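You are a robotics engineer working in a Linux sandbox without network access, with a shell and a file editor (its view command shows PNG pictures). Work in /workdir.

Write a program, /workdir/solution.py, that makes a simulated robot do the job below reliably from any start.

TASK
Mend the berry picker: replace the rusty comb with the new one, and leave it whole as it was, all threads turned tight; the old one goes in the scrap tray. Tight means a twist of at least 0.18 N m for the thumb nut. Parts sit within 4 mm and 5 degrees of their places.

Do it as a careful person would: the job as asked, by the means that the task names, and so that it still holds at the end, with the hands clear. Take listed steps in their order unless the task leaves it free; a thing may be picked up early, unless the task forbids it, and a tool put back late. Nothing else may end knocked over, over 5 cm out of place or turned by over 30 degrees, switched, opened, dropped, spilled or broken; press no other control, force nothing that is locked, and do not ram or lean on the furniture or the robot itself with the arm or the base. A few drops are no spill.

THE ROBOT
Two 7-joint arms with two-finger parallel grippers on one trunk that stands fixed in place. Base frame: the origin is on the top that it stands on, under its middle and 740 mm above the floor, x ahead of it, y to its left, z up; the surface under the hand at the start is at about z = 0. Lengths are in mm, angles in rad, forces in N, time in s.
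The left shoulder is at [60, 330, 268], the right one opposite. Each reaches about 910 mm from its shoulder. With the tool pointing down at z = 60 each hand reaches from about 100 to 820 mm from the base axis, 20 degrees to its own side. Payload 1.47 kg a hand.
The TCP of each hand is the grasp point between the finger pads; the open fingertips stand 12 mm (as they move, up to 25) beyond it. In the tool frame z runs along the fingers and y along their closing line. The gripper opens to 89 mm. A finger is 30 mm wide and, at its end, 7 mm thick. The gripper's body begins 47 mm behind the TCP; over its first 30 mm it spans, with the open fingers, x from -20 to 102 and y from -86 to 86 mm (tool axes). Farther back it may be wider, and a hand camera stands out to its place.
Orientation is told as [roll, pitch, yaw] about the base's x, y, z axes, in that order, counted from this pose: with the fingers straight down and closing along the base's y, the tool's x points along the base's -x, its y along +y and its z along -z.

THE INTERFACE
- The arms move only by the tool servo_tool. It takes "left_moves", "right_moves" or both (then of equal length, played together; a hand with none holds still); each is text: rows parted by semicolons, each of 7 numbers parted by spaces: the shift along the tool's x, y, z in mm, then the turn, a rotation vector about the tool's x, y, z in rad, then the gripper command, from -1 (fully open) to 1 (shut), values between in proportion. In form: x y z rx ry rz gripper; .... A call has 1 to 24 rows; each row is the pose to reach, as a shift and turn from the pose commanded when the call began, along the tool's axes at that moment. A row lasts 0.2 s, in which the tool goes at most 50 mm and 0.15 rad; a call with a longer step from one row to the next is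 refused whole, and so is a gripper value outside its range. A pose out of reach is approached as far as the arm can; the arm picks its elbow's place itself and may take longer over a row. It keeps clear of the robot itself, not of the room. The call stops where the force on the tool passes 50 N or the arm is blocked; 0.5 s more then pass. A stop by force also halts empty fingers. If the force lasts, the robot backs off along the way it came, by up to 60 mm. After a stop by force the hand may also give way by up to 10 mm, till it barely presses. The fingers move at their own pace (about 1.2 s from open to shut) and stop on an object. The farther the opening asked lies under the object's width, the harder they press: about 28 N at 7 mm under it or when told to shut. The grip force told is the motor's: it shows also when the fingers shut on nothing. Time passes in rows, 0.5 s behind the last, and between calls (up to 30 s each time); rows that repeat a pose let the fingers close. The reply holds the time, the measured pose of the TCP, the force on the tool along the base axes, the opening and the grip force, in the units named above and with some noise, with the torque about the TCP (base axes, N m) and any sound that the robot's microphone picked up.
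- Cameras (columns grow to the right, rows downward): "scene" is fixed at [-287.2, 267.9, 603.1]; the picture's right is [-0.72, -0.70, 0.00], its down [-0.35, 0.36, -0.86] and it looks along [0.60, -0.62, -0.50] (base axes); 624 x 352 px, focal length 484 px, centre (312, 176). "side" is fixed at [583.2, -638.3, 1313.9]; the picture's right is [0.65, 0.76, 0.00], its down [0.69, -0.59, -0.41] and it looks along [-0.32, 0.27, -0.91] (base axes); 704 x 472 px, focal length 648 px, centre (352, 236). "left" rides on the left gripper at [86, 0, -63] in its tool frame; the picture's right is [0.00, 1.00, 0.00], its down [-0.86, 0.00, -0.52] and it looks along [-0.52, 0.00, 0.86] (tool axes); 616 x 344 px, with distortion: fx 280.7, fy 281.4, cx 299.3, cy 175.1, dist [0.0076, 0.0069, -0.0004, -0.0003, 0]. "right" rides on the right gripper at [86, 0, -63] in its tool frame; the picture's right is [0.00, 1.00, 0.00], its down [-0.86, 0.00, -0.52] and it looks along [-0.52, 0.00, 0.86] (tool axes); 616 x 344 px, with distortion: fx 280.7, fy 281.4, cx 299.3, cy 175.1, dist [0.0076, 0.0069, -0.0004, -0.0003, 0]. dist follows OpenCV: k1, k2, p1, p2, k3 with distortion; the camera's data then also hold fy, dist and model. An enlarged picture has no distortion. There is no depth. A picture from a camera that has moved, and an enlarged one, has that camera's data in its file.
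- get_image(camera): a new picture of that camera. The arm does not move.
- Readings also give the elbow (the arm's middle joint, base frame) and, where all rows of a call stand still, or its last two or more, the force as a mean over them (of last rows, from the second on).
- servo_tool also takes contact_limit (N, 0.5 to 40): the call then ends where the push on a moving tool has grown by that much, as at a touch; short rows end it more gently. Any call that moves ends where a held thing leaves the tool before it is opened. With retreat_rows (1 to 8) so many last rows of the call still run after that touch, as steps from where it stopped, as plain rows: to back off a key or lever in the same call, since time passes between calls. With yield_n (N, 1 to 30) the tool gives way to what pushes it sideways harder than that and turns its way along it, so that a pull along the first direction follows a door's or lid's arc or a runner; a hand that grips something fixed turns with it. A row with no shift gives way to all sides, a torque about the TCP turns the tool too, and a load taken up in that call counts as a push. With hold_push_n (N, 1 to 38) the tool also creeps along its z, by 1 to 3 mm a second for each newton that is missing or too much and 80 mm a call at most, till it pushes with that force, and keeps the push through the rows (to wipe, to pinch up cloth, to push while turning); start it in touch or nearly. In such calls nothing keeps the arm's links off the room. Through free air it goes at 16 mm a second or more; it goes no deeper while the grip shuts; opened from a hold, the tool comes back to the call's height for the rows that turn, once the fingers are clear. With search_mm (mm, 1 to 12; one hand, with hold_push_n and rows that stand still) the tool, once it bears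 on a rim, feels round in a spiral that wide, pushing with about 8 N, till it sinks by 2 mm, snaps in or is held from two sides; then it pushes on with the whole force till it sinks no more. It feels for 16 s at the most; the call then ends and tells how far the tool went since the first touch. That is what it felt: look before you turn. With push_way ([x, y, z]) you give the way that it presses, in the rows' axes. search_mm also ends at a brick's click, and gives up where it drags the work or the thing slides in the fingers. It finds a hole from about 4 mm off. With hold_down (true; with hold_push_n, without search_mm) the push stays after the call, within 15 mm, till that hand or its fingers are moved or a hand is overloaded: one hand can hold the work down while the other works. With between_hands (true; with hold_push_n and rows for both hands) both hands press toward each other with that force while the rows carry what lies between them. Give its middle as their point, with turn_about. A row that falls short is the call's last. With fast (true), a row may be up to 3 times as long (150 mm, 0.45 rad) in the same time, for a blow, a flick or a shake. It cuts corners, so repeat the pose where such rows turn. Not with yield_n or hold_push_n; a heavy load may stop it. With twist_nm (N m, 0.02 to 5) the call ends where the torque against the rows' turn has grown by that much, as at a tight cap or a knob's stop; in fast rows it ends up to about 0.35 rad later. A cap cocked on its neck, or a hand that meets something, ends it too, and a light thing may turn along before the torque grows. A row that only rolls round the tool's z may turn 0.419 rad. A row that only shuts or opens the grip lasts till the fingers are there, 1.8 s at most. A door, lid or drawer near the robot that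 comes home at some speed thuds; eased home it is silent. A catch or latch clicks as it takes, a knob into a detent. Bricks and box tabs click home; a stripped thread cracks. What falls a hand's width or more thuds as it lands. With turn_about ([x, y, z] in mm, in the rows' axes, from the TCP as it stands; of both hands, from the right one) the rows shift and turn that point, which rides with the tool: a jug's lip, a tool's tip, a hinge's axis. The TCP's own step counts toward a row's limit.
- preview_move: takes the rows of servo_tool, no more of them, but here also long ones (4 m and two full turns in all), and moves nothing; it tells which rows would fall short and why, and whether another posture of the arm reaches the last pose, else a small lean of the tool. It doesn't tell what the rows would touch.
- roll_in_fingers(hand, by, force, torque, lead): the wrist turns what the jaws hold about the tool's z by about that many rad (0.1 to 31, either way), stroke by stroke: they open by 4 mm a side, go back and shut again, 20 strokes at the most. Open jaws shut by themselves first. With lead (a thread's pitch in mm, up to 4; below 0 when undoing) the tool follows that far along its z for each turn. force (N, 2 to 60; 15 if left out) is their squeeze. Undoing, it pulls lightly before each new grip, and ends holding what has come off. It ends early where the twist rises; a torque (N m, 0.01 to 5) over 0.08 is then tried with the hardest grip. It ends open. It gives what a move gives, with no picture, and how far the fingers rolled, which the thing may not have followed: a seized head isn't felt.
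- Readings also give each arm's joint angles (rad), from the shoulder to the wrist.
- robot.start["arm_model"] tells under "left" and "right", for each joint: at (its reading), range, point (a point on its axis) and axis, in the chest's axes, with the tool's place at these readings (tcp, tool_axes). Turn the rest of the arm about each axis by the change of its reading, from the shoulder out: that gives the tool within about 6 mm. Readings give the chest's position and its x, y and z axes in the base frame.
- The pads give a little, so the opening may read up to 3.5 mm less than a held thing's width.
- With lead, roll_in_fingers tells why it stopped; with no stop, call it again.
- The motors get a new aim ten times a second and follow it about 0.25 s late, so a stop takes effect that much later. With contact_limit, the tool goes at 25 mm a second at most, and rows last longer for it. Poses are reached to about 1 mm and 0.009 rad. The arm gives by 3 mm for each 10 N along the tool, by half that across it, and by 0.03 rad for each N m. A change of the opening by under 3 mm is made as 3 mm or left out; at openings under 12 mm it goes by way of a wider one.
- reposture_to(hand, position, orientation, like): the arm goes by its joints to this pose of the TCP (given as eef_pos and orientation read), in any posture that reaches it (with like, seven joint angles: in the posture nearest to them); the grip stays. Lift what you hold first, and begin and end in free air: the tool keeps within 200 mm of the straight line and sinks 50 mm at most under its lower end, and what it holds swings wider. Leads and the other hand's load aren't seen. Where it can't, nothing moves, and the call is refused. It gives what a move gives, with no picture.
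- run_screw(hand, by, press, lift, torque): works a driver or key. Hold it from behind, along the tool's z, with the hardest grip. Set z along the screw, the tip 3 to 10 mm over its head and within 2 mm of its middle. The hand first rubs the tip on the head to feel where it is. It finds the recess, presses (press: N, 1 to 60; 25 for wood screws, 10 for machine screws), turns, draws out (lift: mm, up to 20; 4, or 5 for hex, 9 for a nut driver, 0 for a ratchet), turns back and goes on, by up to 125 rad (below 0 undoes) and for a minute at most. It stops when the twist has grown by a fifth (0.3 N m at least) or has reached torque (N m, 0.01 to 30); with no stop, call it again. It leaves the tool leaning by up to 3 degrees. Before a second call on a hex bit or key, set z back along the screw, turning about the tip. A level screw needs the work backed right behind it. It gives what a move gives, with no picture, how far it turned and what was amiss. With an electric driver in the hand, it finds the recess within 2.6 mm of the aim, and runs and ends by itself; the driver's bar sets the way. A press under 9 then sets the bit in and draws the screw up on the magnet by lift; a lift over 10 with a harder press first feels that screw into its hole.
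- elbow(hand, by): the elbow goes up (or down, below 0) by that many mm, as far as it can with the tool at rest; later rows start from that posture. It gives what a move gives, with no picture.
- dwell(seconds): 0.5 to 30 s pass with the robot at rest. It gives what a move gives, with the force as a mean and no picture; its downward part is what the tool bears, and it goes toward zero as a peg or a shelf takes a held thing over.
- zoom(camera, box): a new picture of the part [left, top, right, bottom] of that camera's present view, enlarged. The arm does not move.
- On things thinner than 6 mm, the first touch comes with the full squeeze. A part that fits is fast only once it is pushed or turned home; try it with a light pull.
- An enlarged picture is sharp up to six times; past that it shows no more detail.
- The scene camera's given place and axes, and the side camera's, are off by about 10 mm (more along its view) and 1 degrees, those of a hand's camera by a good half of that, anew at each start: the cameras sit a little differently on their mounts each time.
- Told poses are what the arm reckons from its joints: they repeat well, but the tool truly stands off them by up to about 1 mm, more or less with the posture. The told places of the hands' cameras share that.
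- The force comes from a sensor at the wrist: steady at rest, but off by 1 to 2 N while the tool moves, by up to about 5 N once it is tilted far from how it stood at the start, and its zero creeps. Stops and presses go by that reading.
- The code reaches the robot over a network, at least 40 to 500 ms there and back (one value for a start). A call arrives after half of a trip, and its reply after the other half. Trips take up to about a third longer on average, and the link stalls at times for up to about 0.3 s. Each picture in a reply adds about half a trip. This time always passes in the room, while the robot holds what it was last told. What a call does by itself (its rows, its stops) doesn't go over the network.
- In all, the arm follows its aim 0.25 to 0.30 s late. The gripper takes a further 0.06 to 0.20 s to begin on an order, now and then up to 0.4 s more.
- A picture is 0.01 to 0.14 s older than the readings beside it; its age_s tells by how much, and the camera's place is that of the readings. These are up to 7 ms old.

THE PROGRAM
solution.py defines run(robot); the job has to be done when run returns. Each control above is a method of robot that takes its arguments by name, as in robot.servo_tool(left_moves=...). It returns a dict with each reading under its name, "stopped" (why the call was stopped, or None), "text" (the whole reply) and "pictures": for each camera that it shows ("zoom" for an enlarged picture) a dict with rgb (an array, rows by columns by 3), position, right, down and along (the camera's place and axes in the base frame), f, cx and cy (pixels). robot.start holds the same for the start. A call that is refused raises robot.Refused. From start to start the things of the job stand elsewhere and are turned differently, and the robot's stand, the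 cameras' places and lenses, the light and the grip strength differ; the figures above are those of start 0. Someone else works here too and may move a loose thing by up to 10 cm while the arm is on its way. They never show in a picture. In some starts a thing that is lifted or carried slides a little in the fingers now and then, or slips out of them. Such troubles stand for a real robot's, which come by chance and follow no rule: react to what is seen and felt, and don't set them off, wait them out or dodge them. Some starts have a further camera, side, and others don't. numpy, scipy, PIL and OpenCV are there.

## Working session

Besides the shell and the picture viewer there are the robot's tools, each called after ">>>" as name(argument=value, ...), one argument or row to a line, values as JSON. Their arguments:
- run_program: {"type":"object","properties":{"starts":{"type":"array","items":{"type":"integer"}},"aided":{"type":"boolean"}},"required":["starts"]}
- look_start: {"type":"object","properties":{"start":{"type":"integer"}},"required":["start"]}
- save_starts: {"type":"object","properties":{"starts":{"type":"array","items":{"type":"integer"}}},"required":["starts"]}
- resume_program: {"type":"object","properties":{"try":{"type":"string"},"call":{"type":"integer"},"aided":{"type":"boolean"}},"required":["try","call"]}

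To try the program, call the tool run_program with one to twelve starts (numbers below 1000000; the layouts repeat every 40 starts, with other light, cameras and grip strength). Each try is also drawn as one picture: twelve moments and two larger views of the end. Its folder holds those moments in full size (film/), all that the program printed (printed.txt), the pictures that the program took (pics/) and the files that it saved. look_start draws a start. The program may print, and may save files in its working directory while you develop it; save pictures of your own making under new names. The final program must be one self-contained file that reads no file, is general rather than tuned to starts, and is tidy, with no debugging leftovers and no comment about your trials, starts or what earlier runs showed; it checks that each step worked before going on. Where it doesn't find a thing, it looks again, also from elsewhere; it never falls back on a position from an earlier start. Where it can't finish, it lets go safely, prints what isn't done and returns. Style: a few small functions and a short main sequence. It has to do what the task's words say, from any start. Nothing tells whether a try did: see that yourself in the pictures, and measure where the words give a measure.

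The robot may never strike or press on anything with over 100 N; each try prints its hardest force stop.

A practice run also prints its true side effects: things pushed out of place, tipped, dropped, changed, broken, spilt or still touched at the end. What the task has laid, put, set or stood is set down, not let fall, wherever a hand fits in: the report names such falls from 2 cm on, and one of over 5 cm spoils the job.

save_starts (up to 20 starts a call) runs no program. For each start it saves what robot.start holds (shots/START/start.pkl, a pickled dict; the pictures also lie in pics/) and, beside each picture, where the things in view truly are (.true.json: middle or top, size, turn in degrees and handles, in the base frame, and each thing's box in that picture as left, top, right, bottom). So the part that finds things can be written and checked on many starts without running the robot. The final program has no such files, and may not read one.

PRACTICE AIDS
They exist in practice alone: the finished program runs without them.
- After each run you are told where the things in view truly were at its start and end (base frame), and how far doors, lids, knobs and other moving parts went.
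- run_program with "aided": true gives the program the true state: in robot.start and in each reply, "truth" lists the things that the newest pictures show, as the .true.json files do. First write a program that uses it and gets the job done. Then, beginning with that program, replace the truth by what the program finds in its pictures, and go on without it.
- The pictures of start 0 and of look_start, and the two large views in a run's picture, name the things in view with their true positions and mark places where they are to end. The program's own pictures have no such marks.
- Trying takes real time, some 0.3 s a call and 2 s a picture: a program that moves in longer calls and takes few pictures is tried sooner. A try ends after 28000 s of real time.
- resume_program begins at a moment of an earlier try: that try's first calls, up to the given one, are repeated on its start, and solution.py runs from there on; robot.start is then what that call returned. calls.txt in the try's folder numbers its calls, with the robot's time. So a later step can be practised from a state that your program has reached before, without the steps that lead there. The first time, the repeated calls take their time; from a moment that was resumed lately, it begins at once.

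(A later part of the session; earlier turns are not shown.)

```bash
cd /workdir; cat src/d_job.py
```

```text
# ---------------------------------------------------------------- finding

def lookouts(arm, part):
    """Wide views of the table, beginning near where the part was last seen."""
    near = -150 * arm.side if part.pose is None else part.pose[1]
    for x in (390, 320):
        for y in sorted(arm.side * np.arange(-150, 601, 150), key=lambda y: abs(y - near)):
            yield arm.look_out(x, y)


def look_over(arm, part, pose):
    """A close view that has the part in its middle if it lies at this pose."""
    x, y, _ = shifted(pose, part.middle)
    return arm.look_out(x + 40, y, 290)


def is_twin(part, pose):
    """Whether what was taken for one nut is the other."""
    others = [seat_pose(nut) if nut.mounted else nut.pose for nut in NUTS if part in NUTS and nut is not part]
    return any(np.linalg.norm((pose - other)[:2]) < 22 for other in others)


def likenesses(view, part, levels, yaw=0.0):
    """The best few poses and levels at which a view shows something like the part; low ones near this yaw first."""
    keep(view, np.zeros(3))  #D
    found = [(score, pose, level) for level in levels
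             for score, pose in likely_poses(view, replace(part, level=level)) if not is_twin(part, pose)]
    found.sort(key=lambda guess: guess[2] / 2000 + (not part.round) * abs(wrap(guess[1][2] - yaw)) / 50 - guess[0])
    log('  lookout', part.name, [(round(float(s), 2), p.round(2).tolist(), l) for s, p, l in found[:4]])  #D
    return [(pose, level) for score, pose, level in found[:4] if score > max(part.likeness, found[0][0] - 0.08)]


def guesses(arm, part):
    """Poses and levels to try: where the part was last seen, then round about, then all over the table."""
    last_seen, tried = part.pose, []
    if last_seen is not None:
        yield last_seen, part.level
        view = look_over(arm, part, last_seen)
        for levels in (LEVELS[:1], LEVELS[1:]):
            yield from likenesses(view, part, levels, last_seen[2])
    for view in lookouts(arm, part):
        for pose, level in likenesses(view, part, LEVELS[:1]):
            if sum(np.linalg.norm(pose - earlier) < 20 for earlier in tried) < 2:
                tried.append(pose)
                yield pose, level


def make_out(arm, part):
    """Finds a part near where it fell by its colours alone, from right above; tells whether it is there."""
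    for _ in range(2):
        found = likenesses(look_over(arm, part, part.pose), part, LEVELS, part.pose[2])
        near = [(pose, level) for pose, level in found if np.linalg.norm((pose - part.pose)[:2]) < 130]
        if not near:
            return False
        part.pose, part.level = near[0]
    return True


def sight(arm, part, window):
    """Measures the part's pose from where the hand is; gives the camera's place and the holes, or None."""
    expected = part.rim_points()
    views = arm.look_at(expected, window)
    holes = holes_in(views, part, expected, window, least=0.35 if part.mounted else 0.45)
    if holes is None:
        return None
    part.pose = pose_between(holes, part.pose[2])
    return views[0].eye, holes


def close_in(arm, part, turn):
    """Comes down over a part in two looks, which also tell how high it lies; tells whether it is there."""
    sightings = []
    for lowest, above, window, doubt in ((CLEAR, 110, 14, 5), (0, 50, 9, 2.5)):
        z = max(lowest, part.level + part.grip[1] + above)
        arm.go([*grip_point(part, part.pose, 0)[:2], max(z, CLEAR + part.level / 2)], part.pose[2] + turn)
        free = arm.feel_to(z, 5, 5)
        if sightings and not free:
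            part.missed += (arm.yaw,)
        sightings.append(free and sight(arm, part, window))
        if not sightings[-1]:
            arm.to_height(max(arm.pos[2], CLEAR))
            return False
        rise = max(rise_of(sightings), -part.level)
        log('  rise', part.name, part.level, rise)  #D
        if abs(rise) > doubt:
            sightings = [(eye, raised(eye, holes, rise)) for eye, holes in sightings]
            part.pose, part.level = pose_between(sightings[-1][1], part.pose[2]), part.level + rise
    return True


def calibrate(arm, mark):
    """Looks at a pair of holes or studs from all sides, which shows how the camera truly sits."""
    pair, shots = mark.rim_points(), []
    for turn, z, back in ((2, 250, 0), (2, 180, 30), (1, 215, -10), (1, 280, 10), (0, 260, 60), (0, 175, 30)):
        yaw = mark.pose[2] + arm.side * turn * TURN / 4
        arm.run(arm.path([*(mark.pose[:2] + back * heading(yaw)), z], yaw))
        shots.append([view.picture for view in arm.look_at(pair, 26)])
    fix = max((arm.fix + [0, 0, depth, 0, 0, 0] for depth in (0, 10, -10, 20, -20, 30, -30)),
              key=lambda fix: len(sightings_in(shots, fix, mark, pair, 26, least=0.45)))
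    for window in (26, 3):
        sightings = sightings_in(shots, fix, mark, pair, window)
        if len(sightings) < 4:
            return False
        fix, pair = camera_fix(sightings, np.c_[pair[:, :2], [mark.top] * 2])
    arm.fix, STUDS.pose = fix, pose_between(pair, 0)
    mark.pose = STUDS.pose
    return True


def sight_studs(arm, turn):
    """Measures the studs anew, as the sole has play in its frame."""
    yaw = STUDS.pose[2] + turn
    for back, z, window in ((20, CLEAR, 5), (0, CLEAR + 30, 8), (50, CLEAR, 12)):
        arm.go([*(STUDS.pose[:2] + back * heading(yaw)), z], yaw)
        if sight(arm, STUDS, window):
            return
    raise Trouble("the studs are not to be seen")


def seat_pose(part):
    return shifted(STUDS.pose, 0, part.aside)


def on_studs(arm, part):
    """Whether the part is seen in line with its place on the picker."""
    seat = seat_pose(part)
    view = look_over(arm, part, seat)
    keep(view, np.r_[seat[:2], part.seat])  #D
    log('  on studs', part.name, [(round(float(s), 2), (p - seat).round(2).tolist()) for s, p in likely_poses(view, replace(part, level=part.seat))[:4]])  #D
    return any(score > 0.78 and np.linalg.norm(part.rim_points(pose) - part.rim_points(seat), axis=1).max() < 11
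               for score, pose in likely_poses(view, replace(part, level=part.seat)))


def find_tray(arm):
    for view in lookouts(arm, TRAY):
        keep(view, np.zeros(3))  #D
        log('  lookout tray', [(round(float(s), 2), p.round(2).tolist()) for s, p in likely_poses(view, TRAY)[:1]])  #D
        pose = best_pose([view], TRAY)
        if pose is not None:
            TRAY.pose = pose
            return
    raise Trouble("the scrap tray is not to be found")


class Table:
    """A map of the free table."""

    def __init__(self, views):
        free = np.max([view.plan(colours(view)["table"], GRID, 0) for view in views], 0) > 0.5
        free = ndimage.binary_opening(ndimage.median_filter(free, 3), iterations=3) & (GRID[..., 0] > 85)
        self.room = ndimage.distance_transform_edt(np.pad(free, 1))[1:-1, 1:-1] * CELL
        self.taken = []

    def room_at(self, point):
        i, j = np.clip((point - GRID[0, 0]) / CELL, 0, np.array(GRID.shape[:2]) - 1).astype(int)
        return min([self.room[i, j]] + [max(np.linalg.norm(point - spot) - radius, 0) for spot, radius in self.taken])

    def reserve(self, arm, part):
        """A pose for the part on free table, in easy reach and near the picker."""
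        reach = np.linalg.norm(GRID - arm.shoulder, axis=2)
        spare = np.min([self.room - part.room, reach - 260, 640 - reach]
                       + [np.linalg.norm(GRID - spot, axis=2) - radius - part.radius for spot, radius in self.taken], 0)
        merit = 100 * np.minimum(spare, 6) - np.linalg.norm(GRID - STUDS.pose[:2], axis=2)
        best = np.unravel_index(np.argmax(merit), merit.shape)
        if spare[best] < -15:
            raise Trouble(f"there is no room for the {part.name}")
        self.taken.append((GRID[best], part.radius))
        yaw = STUDS.pose[2] + arm.polar(np.r_[GRID[best], 0], 0)[1] - arm.polar(STUDS.pose, 0)[1]
        log('  spot', part.name, GRID[best], round(yaw, 2), spare[best].round())  #D
        return np.r_[GRID[best] - part.middle * heading(yaw), yaw]


# ---------------------------------------------------------------- taking

def grip_point(part, pose, level):
    return np.r_[pose[:2] + part.grip[0] * heading(pose[2]), level + part.grip[1]]


def way_to_hold(arm, table, part):
    """The turn and skew of the best grip in reach, or None. Jaws that come askew turn the part as they shut."""
    pos = grip_point(part, part.pose, part.level)
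    turns = [STUDS.pose[2] + nut_turn(arm) - part.pose[2]] if part in NUTS and part.level > 40 else part.turns

    def cost(way):
        yaw = part.pose[2] + sum(way)
        camera, *sides = (table.room_at(shifted(np.r_[pos[:2], yaw], *to)[:2]) for to in ((-125, 0), (0, 65), (0, -65)))
        room = min(camera, 40) + 2 * min(*sides, 15)
        misses = sum(abs(wrap(yaw - missed)) < (0.7 if part.round else 0.12) for missed in part.missed)
        return 300 * abs(way[1]) - room + 5 * abs(arm.polar(pos, yaw)[3] - np.pi) + 100 * misses

    for turn, skew in sorted(itertools.product(turns, (0, 0.25, -0.25, 0.5, -0.5, 0.75, -0.75)), key=cost)[:14]:
        if arm.reaches(pos, part.pose[2] + turn + skew):
            log('  way', part.name, round(turn, 2), skew)  #D
            return turn, skew
    return None


def grasp(arm, part, turn, skew=0.0):
    """Comes down round the part and shuts the jaws on it."""
    pos, yaw = grip_point(part, part.pose, part.level), part.pose[2] + turn + skew
    arm.jaws(part.width + (8 if part.mounted and part in NUTS else 15) + 65 * abs(skew))
    arm.go([*pos[:2], arm.pos[2]], yaw)
    arm.go_exactly(pos + [0, 0, 35], yaw)
    arm.feel_to(pos[2] - 14 * part.perched, 3)
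    if arm.pos[2] > pos[2] + (3 if part.mounted else 9):
        part.missed += (yaw,)
        raise Trouble(f"something is in the way at the {part.name}")
    arm.jaws(0)
    log('  grasp', part.name, brief(arm))  #D
    arm.held, arm.turn, arm.askew = part, turn, False
    arm.offset = attitude(turn).inv().apply([-part.grip[0], 0, part.level - arm.pos[2]])
    if not arm.holding():
        raise Trouble(f"the jaws did not shut squarely on the {part.name}")


def check_hold(arm):
    """Measures, by its holes, how the part now sits in the fingers; if they are not found, it hangs askew."""
    part = arm.held
    arm.take_stock()
    part.pose, part.level = arm.load()
    expected = part.rim_points()
    views = arm.look_at(expected, 12)
    holes = holes_in(views, part, expected, 12, least=0.42)
    if not arm.holding():
        raise Trouble(f"the {part.name} has slipped out")
    arm.askew = holes is None and not any(score > 0.35 and np.linalg.norm(centre - point) < 2.5
                                          for view, point in zip(views, expected)
                                          for score, centre in rim_centres(view, point, part.rims, 3))
    if arm.askew: log('  ASKEW', part.name)  #D
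    if holes is not None:
        holes = raised(views[0].eye, holes, rise_of([(views[0].eye, holes)]))
        log('  in hand', part.name, arm.rot.inv().apply(holes - expected).round(2).tolist(), brief(arm))  #D
        arm.offset = arm.rot.inv().apply(holes.mean(0) - arm.pos) + [0, 0, part.top]
        arm.turn = wrap(arm.yaw - pose_between(holes, part.pose[2])[2])


def lift(arm):
    """Raises the held part to its travelling height."""
    arm.to_height(max(arm.travel + arm.offset[2], arm.pos[2]))
    arm.held.mounted = False
    check_hold(arm)
    if arm.travel + arm.offset[2] > arm.pos[2] + 2:
        arm.to_height(arm.travel + arm.offset[2])


def touch(arm, part, way):
    """Feels with shut fingers how high a part lies that rests on something."""
    arm.go([*grip_point(part, part.pose, 0)[:2], CLEAR + 25], part.pose[2] + sum(way))
    arm.jaws(0)
    arm.feel_to(part.crown + 20, 3, 2.5)
    part.level = max(arm.pos[2] - 25 - part.crown, 0)
    log('  touch', part.name, round(part.level, 1))  #D
    arm.to_height(arm.pos[2] + 25)
    return way


def home_in(arm, table, part):
    """Finds a loose part, on the table or on top of something, and hovers over it; gives the way to hold it."""
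    last_seen = part.pose
    for part.pose, part.level in guesses(arm, part):
        way = way_to_hold(arm, table, part)
        if way:
            arm.jaws(part.width + 20 + 55 * abs(way[1]))
            if close_in(arm, part, sum(way)) and not is_twin(part, part.pose):
                return touch(arm, part, way) if part.perched else way
    part.pose = last_seen
    way = last_seen is not None and make_out(arm, part) and way_to_hold(arm, table, part)
    if not way:
        raise (Trouble if part.mounted else OutOfReach)(f"the {part.name} is not within the {arm.hand} hand's reach")
    return touch(arm, part, way)


def back_away(arm, part):
    """Takes a part that lies at the foot of an arm out from under its overhang."""
    for base in arm.shoulder * [[1, 1], [1, -1]]:
        away = shifted(part.pose, part.middle)[:2] - base
        short = part.radius + 95 - np.linalg.norm(away)
        if short > 0:
            arm.to_height(arm.pos[2] + 30)
            arm.run(arm.line(arm.pos + np.r_[short * away / np.linalg.norm(away), 0], 15))


def pick_up(arm, table, part):
    grasp(arm, part, *home_in(arm, table, part))
    if part.perched:
        draw_off(arm)
    else:
        back_away(arm, part)
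        lift(arm)


def draw_off(arm):
    """Draws the held part up along the studs; if it sticks, it is left on them."""
    part = arm.held
    top = STUDS.top + 2 - part.hollow + arm.offset[2]
    if not any(arm.pos[2] > top or arm.feel_to(top, 4, 6) for _ in range(2)):
        lower(arm, part.seat)
        release(arm, seat_pose(part), part.seat)
        raise Trouble(f"the {part.name} did not come off the studs")
    lift(arm)


def turn_at_studs(arm, table, part):
    """The yaw of the tool, counted from the picker's, with which the part will be held there."""
    if part in NUTS:
        return nut_turn(arm)
    return (part.pose is not None and way_to_hold(arm, table, part) or part.turns)[0]


def lift_off(arm, table, part):
    part.pose, part.level = STUDS.pose, part.seat
    turn = turn_at_studs(arm, table, part)
    sight_studs(arm, turn)
    part.pose = STUDS.pose
    grasp(arm, part, turn)
    draw_off(arm)


# ---------------------------------------------------------------- putting

def tool_pose(arm, pose, level, *tilts):
    """The TCP and the angles that bring the held part to a pose, with its underside at that level."""
    angles = pose[2] + arm.turn, *tilts
    return np.r_[pose[:2], level] - attitude(*angles).apply(arm.offset), *angles


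def lower(arm, level):
    """Lowers the held part until it bears, firmly enough to right a tilt; tells how far over this level that is."""
    z = level + arm.offset[2]
    if arm.holding() and (arm.pos[2] < z + 12 or arm.feel_to(z + 10, 4, 8)):
        arm.feel_to(z - 6, 1.2, 8)
    if not arm.holding():
        raise Trouble(f"the {arm.held.name} has slipped out")
< truncated lines 336-341 >
    arm.jaws(part.width + 9)
    arm.to_height(max(arm.pos[2], CLEAR))


def set_down(arm, pose, level, within):
    """Sets the held part down at a pose, unless it meets something on the way; tells whether it did."""
    arm.go(*tool_pose(arm, pose, arm.travel))
    check_hold(arm)
    if lower(arm, level) > within + SAG * arm.askew:
        lift(arm)
        return False
    release(arm, pose, level)
    return True


def set_aside(arm, table):
    part = arm.held
    while part.spot is None or not set_down(arm, part.spot, 0.0, 12):
        part.spot = table.reserve(arm, part)


def place_in_tray(yaw):
    """The pose of a comb that lies in the tray at this yaw."""
    return np.r_[TRAY.pose[:2] + 36 * heading(yaw), yaw]


def in_tray(comb):
    return not comb.perched and np.linalg.norm(comb.pose - place_in_tray(comb.pose[2])) < 20


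def lay_in_tray(arm):
    comb = arm.held
    for yaw in sorted(TRAY.pose[2] + np.arange(4) * TURN / 4, key=lambda yaw: abs(wrap(yaw + arm.turn - arm.yaw))):
        if arm.reaches(*tool_pose(arm, place_in_tray(yaw), TRAY.top)[:2]):
            set_down(arm, place_in_tray(yaw), TRAY.top, 8)
            break
    find_tray(arm)
    if arm.held or not in_tray(comb):
        raise Trouble(f"the {comb.name} is not in the tray")


def carry_over(arm, pose):
    """Brings the held part over the studs; tells whether it still sits true in the fingers."""
    goal, yaw = tool_pose(arm, pose, arm.travel)
    if arm.held is NEW_COMB:  # its tines swing round in the lane, clear of the robot and the studs
        over = np.array([LANE, np.clip(arm.pos[1], goal[1] - 220, goal[1] + 220), arm.pos[2]])
        for wrist in (arm.polar(arm.pos, arm.yaw)[3], arm.polar(goal, yaw)[3]):
            arm.go(over, wrist + arm.polar(over, 0)[1])
    arm.go(goal, yaw)
    check_hold(arm)
    return not arm.askew


def thread_on(arm, pose):
    """Lowers the held part's holes over the studs' tips; tells whether they went in."""
    tips = STUDS.top - arm.held.hollow
    arm.go(*tool_pose(arm, pose, tips + 9))
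    arm.go_exactly(*tool_pose(arm, pose, tips + 3))
    arm.feel_to(tips - 5.5 + arm.offset[2], 1.0, 2.5)
    if arm.holding() and arm.load()[1] > tips - 4:
        arm.run([(arm.pos, arm.rot)] * 2, hold_push_n=6, search_mm=4)
        log('  search', brief(arm))  #D
        arm.take_stock()
    return arm.holding() and arm.load()[1] < tips - 4


def mount(arm, table):
    """Puts the held part on the studs. A nut comes to rest on the first turn of the thread."""
    part, pose = arm.held, seat_pose(arm.held)
    level = part.seat + THREAD * (part in NUTS)
    if part in NUTS:
        arm.turn = nut_turn(arm)
    over = lower(arm, level) if not arm.askew and carry_over(arm, pose) and thread_on(arm, pose) else np.inf
    log('  over', over)  #D
    if part in NUTS and over < -THREAD / 2:
        draw_off(arm)
        turn_over(arm, table)
        raise Trouble("the nut was upside down, so the thread did not take it")
    if over > 6:
        draw_off(arm)
        set_aside(arm, table)
        raise Trouble(f"the {part.name} did not go onto the studs")
    part.mounted = True
    release(arm, pose, level)


# ---------------------------------------------------------------- the nuts

def nut_turn(arm):
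    """The tool's yaw, counted from the picker's, at which the fingers pass beside the handle."""
    return min((TURN / 4, -TURN / 4), key=lambda turn: abs(arm.polar(STUDS.pose, STUDS.pose[2] + turn)[3] - np.pi))


def take_hold(arm, nut, way):
    """Takes a nut on its stud, with the wrist at the start of a stroke that way (1 is up)."""
    nut.pose = seat_pose(nut)
    arm.jaws(nut.width + 8)
    if not close_in(arm, nut, nut_turn(arm)):
        raise Trouble("the nut is not on its stud")
    grasp(arm, nut, nut_turn(arm) - way * STROKE / 2)
    arm.held = None


def spin(arm, nut, way, **options):
    """Three strokes that turn the nut up (1) or down (-1); tells whether nothing stopped them."""
    pos, rot, poses = arm.pos, arm.rot, []
    for _ in range(3):
        nut.level = np.clip(nut.level + way * LEAD * STROKE / TURN, nut.seat - 0.5, nut.seat + THREAD + 0.5)
        end = np.r_[pos[:2], nut.level + nut.grip[1]]
        turned = [Rotation.from_euler("z", way * (STROKE - 0.002) * k / 3) * rot for k in range(4)]
        poses += list(zip(np.linspace(pos, end, 4), turned)) + [(end, r) for r in turned[::-1]]
        pos = end
    arm.grip = 1 - (nut.width + 8) / 44.4
    free = arm.run(poses, ([1.0] * 4 + [arm.grip] * 4) * 3, **options)
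    log('  spin', free, brief(arm))  #D
    return free


def free_lane(arm, table):
    """A pose from which the table is free toward the arm's own side, so that the hand can lean far over."""
    reach = np.linalg.norm(GRID - arm.shoulder, axis=2)
    room = np.min([table.room] + [np.linalg.norm(GRID - part.pose[:2], axis=2) - part.radius
                                  for part in (TRAY, *NUTS) if not part.mounted and part is not arm.held], 0)
    lane = [np.roll(room, -arm.side * cells, axis=1) for cells in range(-30, 71, 10)]
    merit = np.min([*lane, reach - 250, 640 - reach], 0)
    log('  lane', GRID[np.unravel_index(np.argmax(merit), merit.shape)], merit.max())  #D
    return np.r_[GRID[np.unravel_index(np.argmax(merit), merit.shape)], arm.side * TURN / 4]


def turn_over(arm, table):
    """Sets the held nut down and tips it over twice: it is taken with the hand leaning one way, and let go leaning the other."""
    nut, lane = arm.held, free_lane(arm, table)
    if not (set_down(arm, lane - [0, 0, arm.turn], 0.0, 12) and close_in(arm, nut, arm.turn)):
        raise Trouble("the nut could not be set down to turn it over")
    arm.jaws(nut.width + 20)
    for pitch, back, height, opening in ((TURN / 6, 0, 1.5, 0), (-TURN / 12, 6, 7, nut.width + 20)) * 2:
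        pos = np.r_[nut.pose[:2] + back * heading(lane[2]), height] - attitude(lane[2], pitch).apply(FINGER_CORNER)
        arm.go_exactly(pos + [0, 0, 30], lane[2], pitch)
        arm.feel_to(pos[2], 1.5)
        arm.jaws(opening)
        log('  tip', brief(arm))  #D
        arm.to_height(pos[2] + 30)
    arm.go([*pos[:2], CLEAR], lane[2])


def comes_free(arm):
    """Pulls lightly at the nut; the hand stays up if it came along."""
    arm.jaws(0)
    arm.rest()
    z, before = arm.pos[2], arm.read("force")[2]
    arm.to_height(z + 2.5)
    arm.rest()
    log('  pull', before, brief(arm))  #D
    if before - arm.read("force")[2] < 2.5 and arm.feel_to(z + 12, 2):
        return True
    arm.to_height(z)
    return False


def unscrew(arm, nut):
    take_hold(arm, nut, 1)
    for _ in range(16):
        if not spin(arm, nut, 1):
            break
        if nut.level > nut.seat + THREAD + 0.4 and comes_free(arm):
            arm.held = nut
            return lift(arm)
    raise Trouble("the nut does not come off")


def tighten(arm, nut):
    """Runs a nut down till it bears, then turns it with a twist well over the one asked for."""
    take_hold(arm, nut, -1)
    if all(spin(arm, nut, -1, twist_nm=0.12) for _ in range(15)) or nut.level > nut.seat + 2:
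        raise Trouble("the nut did not come down on the handle")
    nut.level, firm = nut.seat, 0
    for _ in range(TRIES):
        arm.jaws(nut.width + 8)
        arm.go(grip_point(nut, nut.pose, nut.seat), nut.pose[2] + nut_turn(arm) + 0.4)
        arm.reply = arm.robot.roll_in_fingers(hand=arm.hand, by=0.8, force=30, torque=0.4, lead=LEAD)
        log('  roll', brief(arm))  #D
        firm += "rose to the torque" in arm.reply["text"]
        arm.take_stock()
        if firm == 2:
            arm.grip = 1 - arm.read("width") / 44.4
            return arm.to_height(CLEAR)
    raise Trouble("the nut did not get tight")


# ---------------------------------------------------------------- the whole picker

def hemmed_in(arms):
    """Whether the tines end so near an arm's base that a comb cannot be lifted past it."""
    tips = STUDS.rim_points()[:, :2] - 100 * heading(STUDS.pose[2])
    return any(np.linalg.norm(tips - arm.shoulder, axis=1).min() < 110 for arm in arms)


def slide_into_frame(arm, pose):
    """Dips a corner of the sole into the frame, slides it up to both walls and lays it flat; tells whether it went in."""
    arm.go(*tool_pose(arm, shifted(pose, 16, -5), PICKER.travel, NOD, LEAN))
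    for way, nod in (((0, 14), NOD), ((-30, 0), 0.0)):
        lower(arm, 3)
        arm.to_height(arm.pos[2] + 3)
        arm.run(arm.line(arm.pos + shifted(pose, *way) - pose, 1.5), contact_limit=3.5)
        log('  slide', arm.load(), brief(arm))  #D
        arm.run(arm.path(*tool_pose(arm, arm.load()[0], arm.load()[1] - 3, nod)))
    return lower(arm, 0) < 6 and (arm.load()[0] - pose)[:2] @ heading(pose[2]) < 5


def turn_round(arm, table, picker):
    """Lifts the picker out of its frame by the handle and puts it back the other way round."""
    turn, _ = home_in(arm, table, picker)
    start, level = picker.pose, picker.level
    if picker.spot is None:
        picker.spot = shifted(start, 2 * picker.middle) + [0, 0, TURN / 2]
    grasp(arm, picker, turn)
    arm.to_height(arm.pos[2] + 4)
    check_hold(arm)
    for back, rise in ((0, 9), (18, 9), (18, picker.travel)):
        arm.go(*tool_pose(arm, shifted(start, back), level + rise, NOD))
    seated = slide_into_frame(arm, picker.spot)
    release(arm, arm.load()[0], 0.0)
    home_in(arm, table, picker)
    log('  turned', seated, picker.pose, picker.spot, picker.level)  #D
    if not seated or picker.level or np.linalg.norm(picker.rim_points() - picker.rim_points(picker.spot), axis=1).max() > 6:
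        raise Trouble("the picker does not sit in its frame")
    STUDS.pose, picker.spot = picker.pose, None


# ---------------------------------------------------------------- the job

def take_off(arm, table, part):
    """Takes a part off the picker, or from where it fell."""
    if not part.mounted:
        pick_up(arm, table, part)
    elif part in NUTS:
        unscrew(arm, part)
    else:
        lift_off(arm, table, part)


def remove(arm, table, part):
    if not arm.held:
        take_off(arm, table, part)
    set_aside(arm, table)


def scrap(arm, table, part):
    if part.mounted:
        find_tray(arm)
    elif not arm.held and make_out(arm, part) and in_tray(part) and not way_to_hold(arm, table, part):
        return  # it has slipped into the tray, at a place where the hand cannot get at it
    if not arm.held:
        take_off(arm, table, part)
    lay_in_tray(arm)


def fit(arm, table, part):
    """Fetches a part and puts it in its place on the picker."""
    if not (part.mounted or arm.held):
        sight_studs(arm, turn_at_studs(arm, table, part))
        pick_up(arm, table, part)
        part.spot = part.pose if part.spot is None else part.spot
    if arm.held:
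        mount(arm, table)
    if part in NUTS:
        tighten(arm, part)


def recover(arm, table, part):
    """Sees what has become of a part after a mishap."""
    if arm.holding() and not part.mounted:
        return
    if arm.holding():
        lower(arm, 0)
    if arm.held:
        part.pose, part.level, arm.held = arm.load()[0], 0.0, None
    arm.jaws(max(arm.read("width"), part.width + 9))
    arm.to_height(max(arm.pos[2], CLEAR + 30))
    if part is PICKER:
        return
    was_mounted, part.mounted = part.mounted, on_studs(arm, part)
    if part.mounted and part not in NUTS:
        part.pose = seat_pose(part)
        touch(arm, part, [turn_at_studs(arm, table, part)])
        part.mounted = part.level < part.seat + 5
    elif part.mounted and not (was_mounted and part.level):
        part.level = part.seat + THREAD


def persist(step, arm, other, table, part):
    """Repeats a step until it works or keeps failing in the same way; what one arm cannot get at is left to the other."""
    troubles = []
    while True:
        try:
            call_up(arm, other)
            if not (arm.fix.any() or calibrate(arm, STUDS)):
                raise Trouble(f"the {arm.hand} hand's camera does not find the studs")
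            if troubles:
                recover(arm, table, part)
            return step(arm, table, part)
        except Trouble as trouble:
            log('  TROUBLE', trouble, brief(arm))  #D
            troubles.append(str(trouble))
            if len(troubles) == TRIES or troubles.count(str(trouble)) == 4:
                raise
            if isinstance(trouble, OutOfReach):
                arm, other, part.spot = other, arm, None


def call_up(arm, other):
    """Parks the other arm and readies this one."""
    if not arm.ready:
        other.park()
        arm.get_ready()


def find_picker(arms):
    """Finds the picker; gives the arms, first the one that has it at the easier distance."""
    scout, other = sorted(arms, key=lambda arm: abs(arm.pos[1]))
    call_up(scout, other)
    for PICKER.pose, _ in guesses(scout, PICKER):
        arm, other = sorted(arms, key=lambda arm: abs(arm.polar(PICKER.pose, 0)[0] - 480))
        call_up(arm, other)
        if calibrate(arm, PICKER):
            return arm, other
        call_up(*sorted(arms, key=lambda arm: arm is not scout))
    raise Trouble("the picker is not to be found")


def survey(arm):
    """Notes where the new comb and the tray lie, and keeps room free for the parts that come off."""
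    views = [arm.look_out(390, arm.side * y) for y in (-150, 50, 250)]
    table = Table(views)
    NEW_COMB.pose, TRAY.pose = best_pose(views, NEW_COMB), best_pose(views, TRAY)
    log('  survey', NEW_COMB.pose, TRAY.pose)  #D
    for part in (HOOD, HANDLE, *NUTS):
        part.spot = table.reserve(arm, part)
    return table


def arms_for(step, arm, other):
    """The working arm and the idle one: they change places for a tray that is too far or too near for the first."""
    if step is scrap and (TRAY.pose is None or not 205 < arm.polar(TRAY.pose, 0)[0] < 700):
        return other, arm
    return arm, other


def let_go(arm):
    """Sets down what the hand holds right where it is, and lifts the hand clear."""
    if arm.holding():
        arm.feel_to(arm.offset[2] - 4, 2)
    arm.held = None
    arm.jaws(arm.read("width") + 9)
    arm.feel_to(max(arm.pos[2], 300), 5, 10)


def run(robot):
    arms = [Arm(robot, "left"), Arm(robot, "right")]
    steps = [(remove, part) for part in (*NUTS, HANDLE, HOOD)] + [(scrap, OLD_COMB)]
    steps += [(fit, part) for part in (NEW_COMB, HOOD, HANDLE, *NUTS)]
    try:
        arm, other = find_picker(arms)
        table = survey(arm)
        if hemmed_in(arms):
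            steps = [(turn_round, PICKER), *steps, (turn_round, PICKER)]
        while steps:
            step, part = steps[0]
            persist(step, *arms_for(step, arm, other), table, part)
            steps.pop(0)
        print("The picker is mended.")
    except (Trouble, robot.Refused) as trouble:
        print(f"Stopped: {trouble}. Not done:", ", ".join(f"{step.__name__} ({part.name})" for step, part in steps))
    for arm in arms:
        let_go(arm)
```

```bash
cd /workdir; sed -n 330,345p src/d_job.py; cat src/z_debug.py; cat sh.sh; ls runs | tail -5; ls runs/040_start212 | head -30
```

```text
    """Lowers the held part until it bears, firmly enough to right a tilt; tells how far over this level that is."""
    z = level + arm.offset[2]
    if arm.holding() and (arm.pos[2] < z + 12 or arm.feel_to(z + 10, 4, 8)):
        arm.feel_to(z - 6, 1.2, 8)
    if not arm.holding():
        raise Trouble(f"the {arm.held.name} has slipped out")
    return arm.measured()[0][2] - z


def release(arm, pose, level):
    part, arm.held = arm.held, None
    part.pose, part.level = pose, level
    arm.jaws(part.width + 9)
    arm.to_height(max(arm.pos[2], CLEAR))




# ---- debugging aids (not in the final program)
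import pickle as _pickle
np.set_printoptions(suppress=True, linewidth=220, precision=2)
_LOG = open('log.txt', 'w'); _S = {'n': 0, 'calls': 0, 't': 0, 'truth': None, 'step': 0}
def log(*a):
    print('%4d %6.1f' % (_S['calls'], _S['t']), *a, file=_LOG, flush=True)
_RESUME = None   # (state file, step number)
_STOP = None
_CAP = 1400
def _parts(): return dict(new=NEW_COMB, old=OLD_COMB, n0=NUTS[0], n1=NUTS[1], handle=HANDLE, hood=HOOD, tray=TRAY, studs=STUDS, picker=PICKER)
_find_picker, _survey, _hemmed_in, _arm_for, _persist = find_picker, survey, hemmed_in, arms_for, persist
def find_picker(arms):
    if not _RESUME:
        _S['arms'] = _find_picker(arms); return _S['arms']
    d = _pickle.load(open(_RESUME[0], 'rb')); out = []
    for hand, fix, grip, first, shoulder, ready in d['arms']:
        a = arms[hand == 'right']
        a.fix, a.grip, a.first, a.shoulder, a.ready = fix, grip, (first[0], Rotation.from_quat(first[1]), first[2]), shoulder, ready; a.take_stock(); out.append(a)
    table = Table.__new__(Table); table.__dict__.update(d['table'])
    for n, p in _parts().items(): p.__dict__.update(d['parts'][n])
    _S.update(arms=out, table=table, hemmed=d['hemmed'])
    return out
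def survey(arm):
    if not _RESUME: _S['table'] = _survey(arm)
    return _S['table']
def hemmed_in(arms):
    if not _RESUME: _S['hemmed'] = _hemmed_in(arms)
    return _S['hemmed']
def arms_for(step, arm, other):
    k = _S['step'] = _S['step'] + 1
    if _RESUME and k < _RESUME[1]: return None, None
    if _STOP and k > _STOP: raise SystemError('stop')
    log('==', k, step.__name__)
    arms = [(a.hand, a.fix, a.grip, (a.first[0], a.first[1].as_quat(), a.first[2]), a.shoulder, a.ready) for a in (arm, other)]
    _pickle.dump(dict(arms=arms, table=_S['table'].__dict__, calls=_S['calls'], hemmed=_S['hemmed'],
                      parts={n: {f: getattr(p, f) for f in ('pose', 'level', 'spot', 'mounted', 'missed')} for n, p in _parts().items()}), open('state%02d.pkl' % k, 'wb'))
    return _arm_for(step, arm, other)
def persist(step, arm, other, table, part):
    if arm: _persist(step, arm, other, table, part)
def dbg_breakaway(arm):
    for nut in NUTS:
        nut.level = nut.seat
        take_hold(arm, nut, 1); arm.jaws(36); arm.rest(); t0 = arm.read('ft_torque')[2]; out = []; arm.jaws(0)
        for k in range(14):
            arm.run([(arm.pos, Rotation.from_euler('z', 0.03) * arm.rot)] * 3); out.append(float(round(arm.read('ft_torque')[2] - t0, 2)))
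        log('  BREAK', out)
        arm.jaws(36); arm.to_height(CLEAR)
def brief(arm):
    r, h = arm.reply, arm.hand
    ex = [l for l in r['text'].split('\n') if not l.startswith(('left_', 'right_', 'chest', 'time_s')) and 'joints allow' not in l]
    return f"{r[h+'_eef_pos']} {r[h+'_orientation']} F{r[h+'_force']} T{r[h+'_ft_torque']} w{r[h+'_width']} g{r[h+'_finger_force']} " + ' | '.join(ex)
def keep(view, point):
    _S['n'] += 1
    _pickle.dump(dict(pic=view.picture, eye=view.eye, axes=view.axes, point=point, call=_S['calls']), open('z%04d.pkl' % _S['calls'], 'wb'))
class _Spy:
    def __init__(self, robot): 
        self.robot, self.start, self.Refused = robot, dict(robot.start), robot.Refused
        if _RESUME: self.start['pictures'] = dict(left=None, right=None); _S['calls'] = _pickle.load(open(_RESUME[0], 'rb'))['calls']
    def __getattr__(self, name):
        def call(**kw):
            _S['calls'] += 1
            if _S['calls'] > _CAP: raise SystemError('cap')
            r = getattr(self.robot, name)(**kw)
            _S['t'] = r.get('time_s', _S['t'])
            if r.get('truth'):
                for t in r['truth']:
                    if 'centre' in t:
                        k = (t['name'], tuple(t['centre']), t['yaw'], t['tilt'])
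                        if k not in _S.setdefault('seen', set()): _S['seen'].add(k); log('     TRUE', *k)
            if 'sound' in r.get('text', '') or 'thud' in r.get('text', '') or 'heard' in r.get('text', ''): log('     SOUND', [l for l in r['text'].split('\n') if 'sound' in l or 'heard' in l])
            return r
        return call
_run = run
def _after(): pass
def run(robot):
    import traceback
    try:
        _run(_Spy(robot)); _after()
    except Exception:
        log(traceback.format_exc()); print(traceback.format_exc()[-200:])
    log('== end')
#!/bin/bash
# sh.sh run from to [width]
awk -v a=$2 -v b=$3 '$1>=a && $1<=b' /workdir/runs/$1/log.txt | grep -v -E ' spin | exact |TRUE (scrap|berry)' | sed -E 's/stopped in row/STOP/; s/the force on the tool changed by as much as was asked; the commanded pose now lies.*//; s/, / /g; s/ +/ /g; s/np.float64//; s/array//; s/ T\[[^]]*\]//; s/(right|left) hand out of reach approached as far as the arm can://' | cut -c1-${4:-200}
040_start220
040_start221
040_start222
040_start223
041_start220
calls.txt
film
film.png
pics
printed.txt
solution.py
```

```bash
cd /workdir; cat src/b_see.py; cat dev/cap.py
```

```text
# ---------------------------------------------------------------- seeing

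class View:
    """A hand camera's picture. The fix (shift, turn) corrects the camera's told place."""

    def __init__(self, picture, fix):
        told = np.column_stack([picture[key] for key in ("right", "down", "along")])
        self.picture = picture
        self.axes = told @ Rotation.from_rotvec(fix[3:]).as_matrix()
        self.eye = picture["position"] + told @ fix[:3]
        self.focal = picture["f"]
        self.centre = np.array([picture["cx"], picture["cy"]]) - 0.5

    def pixels(self, points):
        local = (points - self.eye) @ self.axes
        return local[..., :2] / np.maximum(local[..., 2:], 1.0) * self.focal + self.centre

    def plan(self, image, grid, z, border=cv2.BORDER_CONSTANT):
        """The image as it lies on a grid of points (x, y) at height z."""
        where = self.pixels(np.dstack([grid, np.full(grid.shape[:2], z)])).astype(np.float32)
        return cv2.remap(image.astype(np.float32), where, None, cv2.INTER_LINEAR, borderMode=border)


def colours(view):
    """How far each pixel has each of the job's colours, judged against the green of the table."""
    r, g, b = np.log(cv2.GaussianBlur(view.picture["rgb"].astype(np.float32), (0, 0), 0.8) + 10).transpose(2, 0, 1)
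    green = g - (r + b) / 2
    table = green > min(0.07, np.percentile(green, 95))
    green, warm, light = (value - np.median(value[table]) for value in (green, r - b, g))

    def band(value, low, high, soft):
        return np.clip(np.minimum(value - low, high - value) / soft + 0.5, 0, 1)

    maps = {"table": band(green, -0.05, 0.1, 0.03) * band(warm, -0.2, 0.15, 0.05),
            "steel": band(green, -0.3, -0.07, 0.03) * band(warm, -0.3, 0.25, 0.1) * band(light, -0.3, 9, 0.2),
            "dark": band(green, -0.3, -0.07, 0.03) * band(warm, -0.3, 0.2, 0.1) * band(light, -9, 0.25, 0.2),
            "wood": band(green, -0.2, -0.03, 0.03) * band(warm, 0.17, 0.5, 0.1) * band(light, -0.1, 9, 0.2),
            "rust": band(green, -0.33, -0.16, 0.04) * band(warm, 0.5, 9, 0.1),
            "brown": band(green, -0.3, -0.05, 0.04) * band(warm, 0.1, 9, 0.1) * band(light, -9, 0.1, 0.2),
            "red": band(green, -9, -0.33, 0.08)}
    size = 2 * round(4 * view.focal / view.eye[2]) + 1  # a little more than from tine to tine
    grey, small = np.log(view.picture["rgb"].mean(2, dtype=np.float32) + 10), (size, size)
    ripple = ndimage.grey_closing(grey, small) - ndimage.grey_opening(grey, small)
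    maps["wires"] = band(ndimage.grey_opening(ripple, (2 * size + 1,) * 2), 0.2, 9, 0.15)
    return {**maps, **{"not " + name: 1 - value for name, value in maps.items()}}


def likely_poses(view, part):
    """The poses, best first, at which the picture has the part's colour patches."""
    maps, boxes = colours(view), []
    for colour, heights, x0, x1, y0, y1 in part.patches:
        plans = [view.plan(maps[colour], GRID, part.level + z) for z in np.atleast_1d(heights)]
        plan = np.max(plans, 0) if colour.startswith("not") else np.min(plans, 0)
        boxes += [(plan, x0, x1, y0, y1), (plan, x0, x1, -y1, -y0)] if y0 else [(plan, x0, x1, -y1, y1)]
    yaws = np.arange(0, 48, 4 if part.round else 1) * TURN / 48
    dx, dy = np.mgrid[-50:51, -50:51] * CELL
    score = np.ones((len(yaws), *GRID.shape[:2]), np.float32)
    for layer, yaw in zip(score, yaws):
        x, y = dx * np.cos(yaw) + dy * np.sin(yaw), dy * np.cos(yaw) - dx * np.sin(yaw)
        for plan, x0, x1, y0, y1 in boxes:
            patch = ((x >= x0) & (x <= x1) & (y >= y0) & (y <= y1)).astype(np.float32)
            layer *= np.maximum(cv2.filter2D(plan, -1, patch / patch.sum(), borderType=cv2.BORDER_CONSTANT), 0)
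    score = ndimage.gaussian_filter(score, (0.5, 1, 1), mode="wrap") ** (1 / len(boxes))
    peaks = np.argwhere((score == ndimage.maximum_filter(score, 13, mode="wrap")) & (score > 0.55))
    return sorted(((score[k, i, j], np.array([*GRID[i, j], yaws[k]])) for k, i, j in peaks), key=lambda p: -p[0])


def best_pose(views, part):
    """The pose at which the views show the part best, or None."""
    found = [match for view in views for match in likely_poses(view, part)[:1] if match[0] > part.likeness]
    return max(found, key=lambda match: match[0])[1] if found else None


def rim_centres(view, point, rims, window, step=0.125):
    """The best (score, centre) of a hole's rims near a point, at the height of that point."""
    span = np.arange(-window - 6, window + 6, step)
    grid = np.stack(np.meshgrid(span, span, indexing="ij"), -1) + point[:2]
    plan = cv2.GaussianBlur(view.plan(view.picture["rgb"], grid, point[2], cv2.BORDER_REPLICATE), (0, 0), 1.5)
    slope = cv2.Sobel(plan, cv2.CV_32F, 0, 1) + 1j * cv2.Sobel(plan, cv2.CV_32F, 1, 0)
    edges = (slope ** 2).sum(2)  # doubled angles: a rim counts whether it is light or dark inside
    strength = np.sqrt(abs(edges)) + 1e-3
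    edges /= strength * (cv2.dilate(strength, np.ones((7, 7))) + 2 * np.median(strength))
    slant = complex(*(point - view.eye)[:2]) / (view.eye[2] - point[2])
    dx, dy = np.mgrid[-48:49, -48:49] * step
    kernel = np.zeros(dx.shape, complex)
    for radius, depth in rims:
        spoke = dx + 1j * dy + depth * slant
        shown = (spoke * slant.conjugate()).real >= 0 if depth else 1
        kernel += shown * np.exp(2j * np.angle(spoke) - 0.5 * ((abs(spoke) - radius) / step) ** 2)
    kernel /= abs(kernel).sum()
    score = cv2.filter2D(edges.real, -1, kernel.real) + cv2.filter2D(edges.imag, -1, kernel.imag)
    peaks = np.argwhere(score == ndimage.maximum_filter(score, 9))
    best = sorted(peaks, key=lambda p: -score[tuple(p)])[:6]
    return [(score[i, j], np.array([*grid[i, j], point[2]])) for i, j in best]


def holes_in(views, part, expected, window, least=0.35):
    """The part's holes, each from its own view and at the height expected, or None."""
    found = [rim_centres(view, point, part.rims, window) for view, point in zip(views, expected)]
    best, holes = least, None
    for choice in itertools.product(*found):
        scores, centres = map(np.array, zip(*choice))
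        score = np.prod(np.maximum(scores, 0)) ** (1 / len(scores))
        if len(centres) == 2:
            score -= max(0, abs(np.linalg.norm(centres[1] - centres[0]) - SPAN) - 2) / 60
        if score > best:
            best, holes = score, centres
    log('  holes', part.name, '%.2f' % best, [[round(float(s), 2) for s, _ in f[:2]] for f in found], None if holes is None else (holes - expected)[:, :2].round(2).tolist(), None if holes is None else round(np.linalg.norm(holes[0] - holes[-1]), 2))  #D
    return holes


def raised(eye, holes, rise):
    """Where holes seen from the eye lie if they are that much higher than was thought."""
    return holes + (eye - holes) * rise / (eye[2] - holes[:, 2:])


def rise_of(sightings):
    """How much higher holes must lie for their sightings (eye, holes) to agree with each other and the span."""
    def misfit(rise):
        seen = np.array([raised(eye, holes, rise) for eye, holes in sightings])
        spans = np.linalg.norm(np.diff(seen, axis=1), axis=2)
        return (np.diff(seen, axis=0) ** 2).sum() + ((spans - SPAN) ** 2).sum() + 1e-6 * rise ** 2

    return min(np.arange(-100, 101) / 4, key=misfit)


def sightings_in(shots, fix, mark, pair, window, least=0.35):
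    """The (picture, pixel) of both of a pair of holes, for each shot that shows them."""
    sightings = []
    for views in ([View(picture, fix) for picture in shot] for shot in shots):
        holes = holes_in(views, mark, pair, window, least)
        if holes is not None:
            sightings.append([(view.picture, view.pixels(hole)) for view, hole in zip(views, holes)])
    return sightings


def camera_fix(sightings, guess):
    """The fix that makes all sightings (picture, pixel) of a pair of holes agree, and that pair."""
    def errors(x):
        fix, pair = x[:6], x[6:].reshape(2, 3)
        misses = []
        for sighting in sightings:
            for (picture, pixel), point in zip(sighting, pair):
                view = View(picture, fix)
                misses += list((view.pixels(point) - pixel) * np.linalg.norm(point - view.eye) / view.focal)
        return np.r_[np.array(misses) / 0.15, (np.linalg.norm(pair[1] - pair[0]) - SPAN) / 0.2,
                     (pair - guess)[:, 2] / 0.5, fix[:3] / [6, 6, 12], fix[3:] / 0.012]

    x = np.r_[np.zeros(6), guess.ravel()]
    for loss in ("linear", "soft_l1", "cauchy"):
        x = least_squares(errors, x, x_scale="jac", loss=loss, f_scale=2).x
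    log('  fix', len(sightings), x[:3].round(2), (x[3:6] * 1000).round(1), 'worst', (np.sort(abs(errors(x)[:4 * len(sightings)]))[-3:] * .15).round(2), x[6:].round(2))  #D
    return x[:6], x[6:].reshape(2, 3)
_CAP = 112
```

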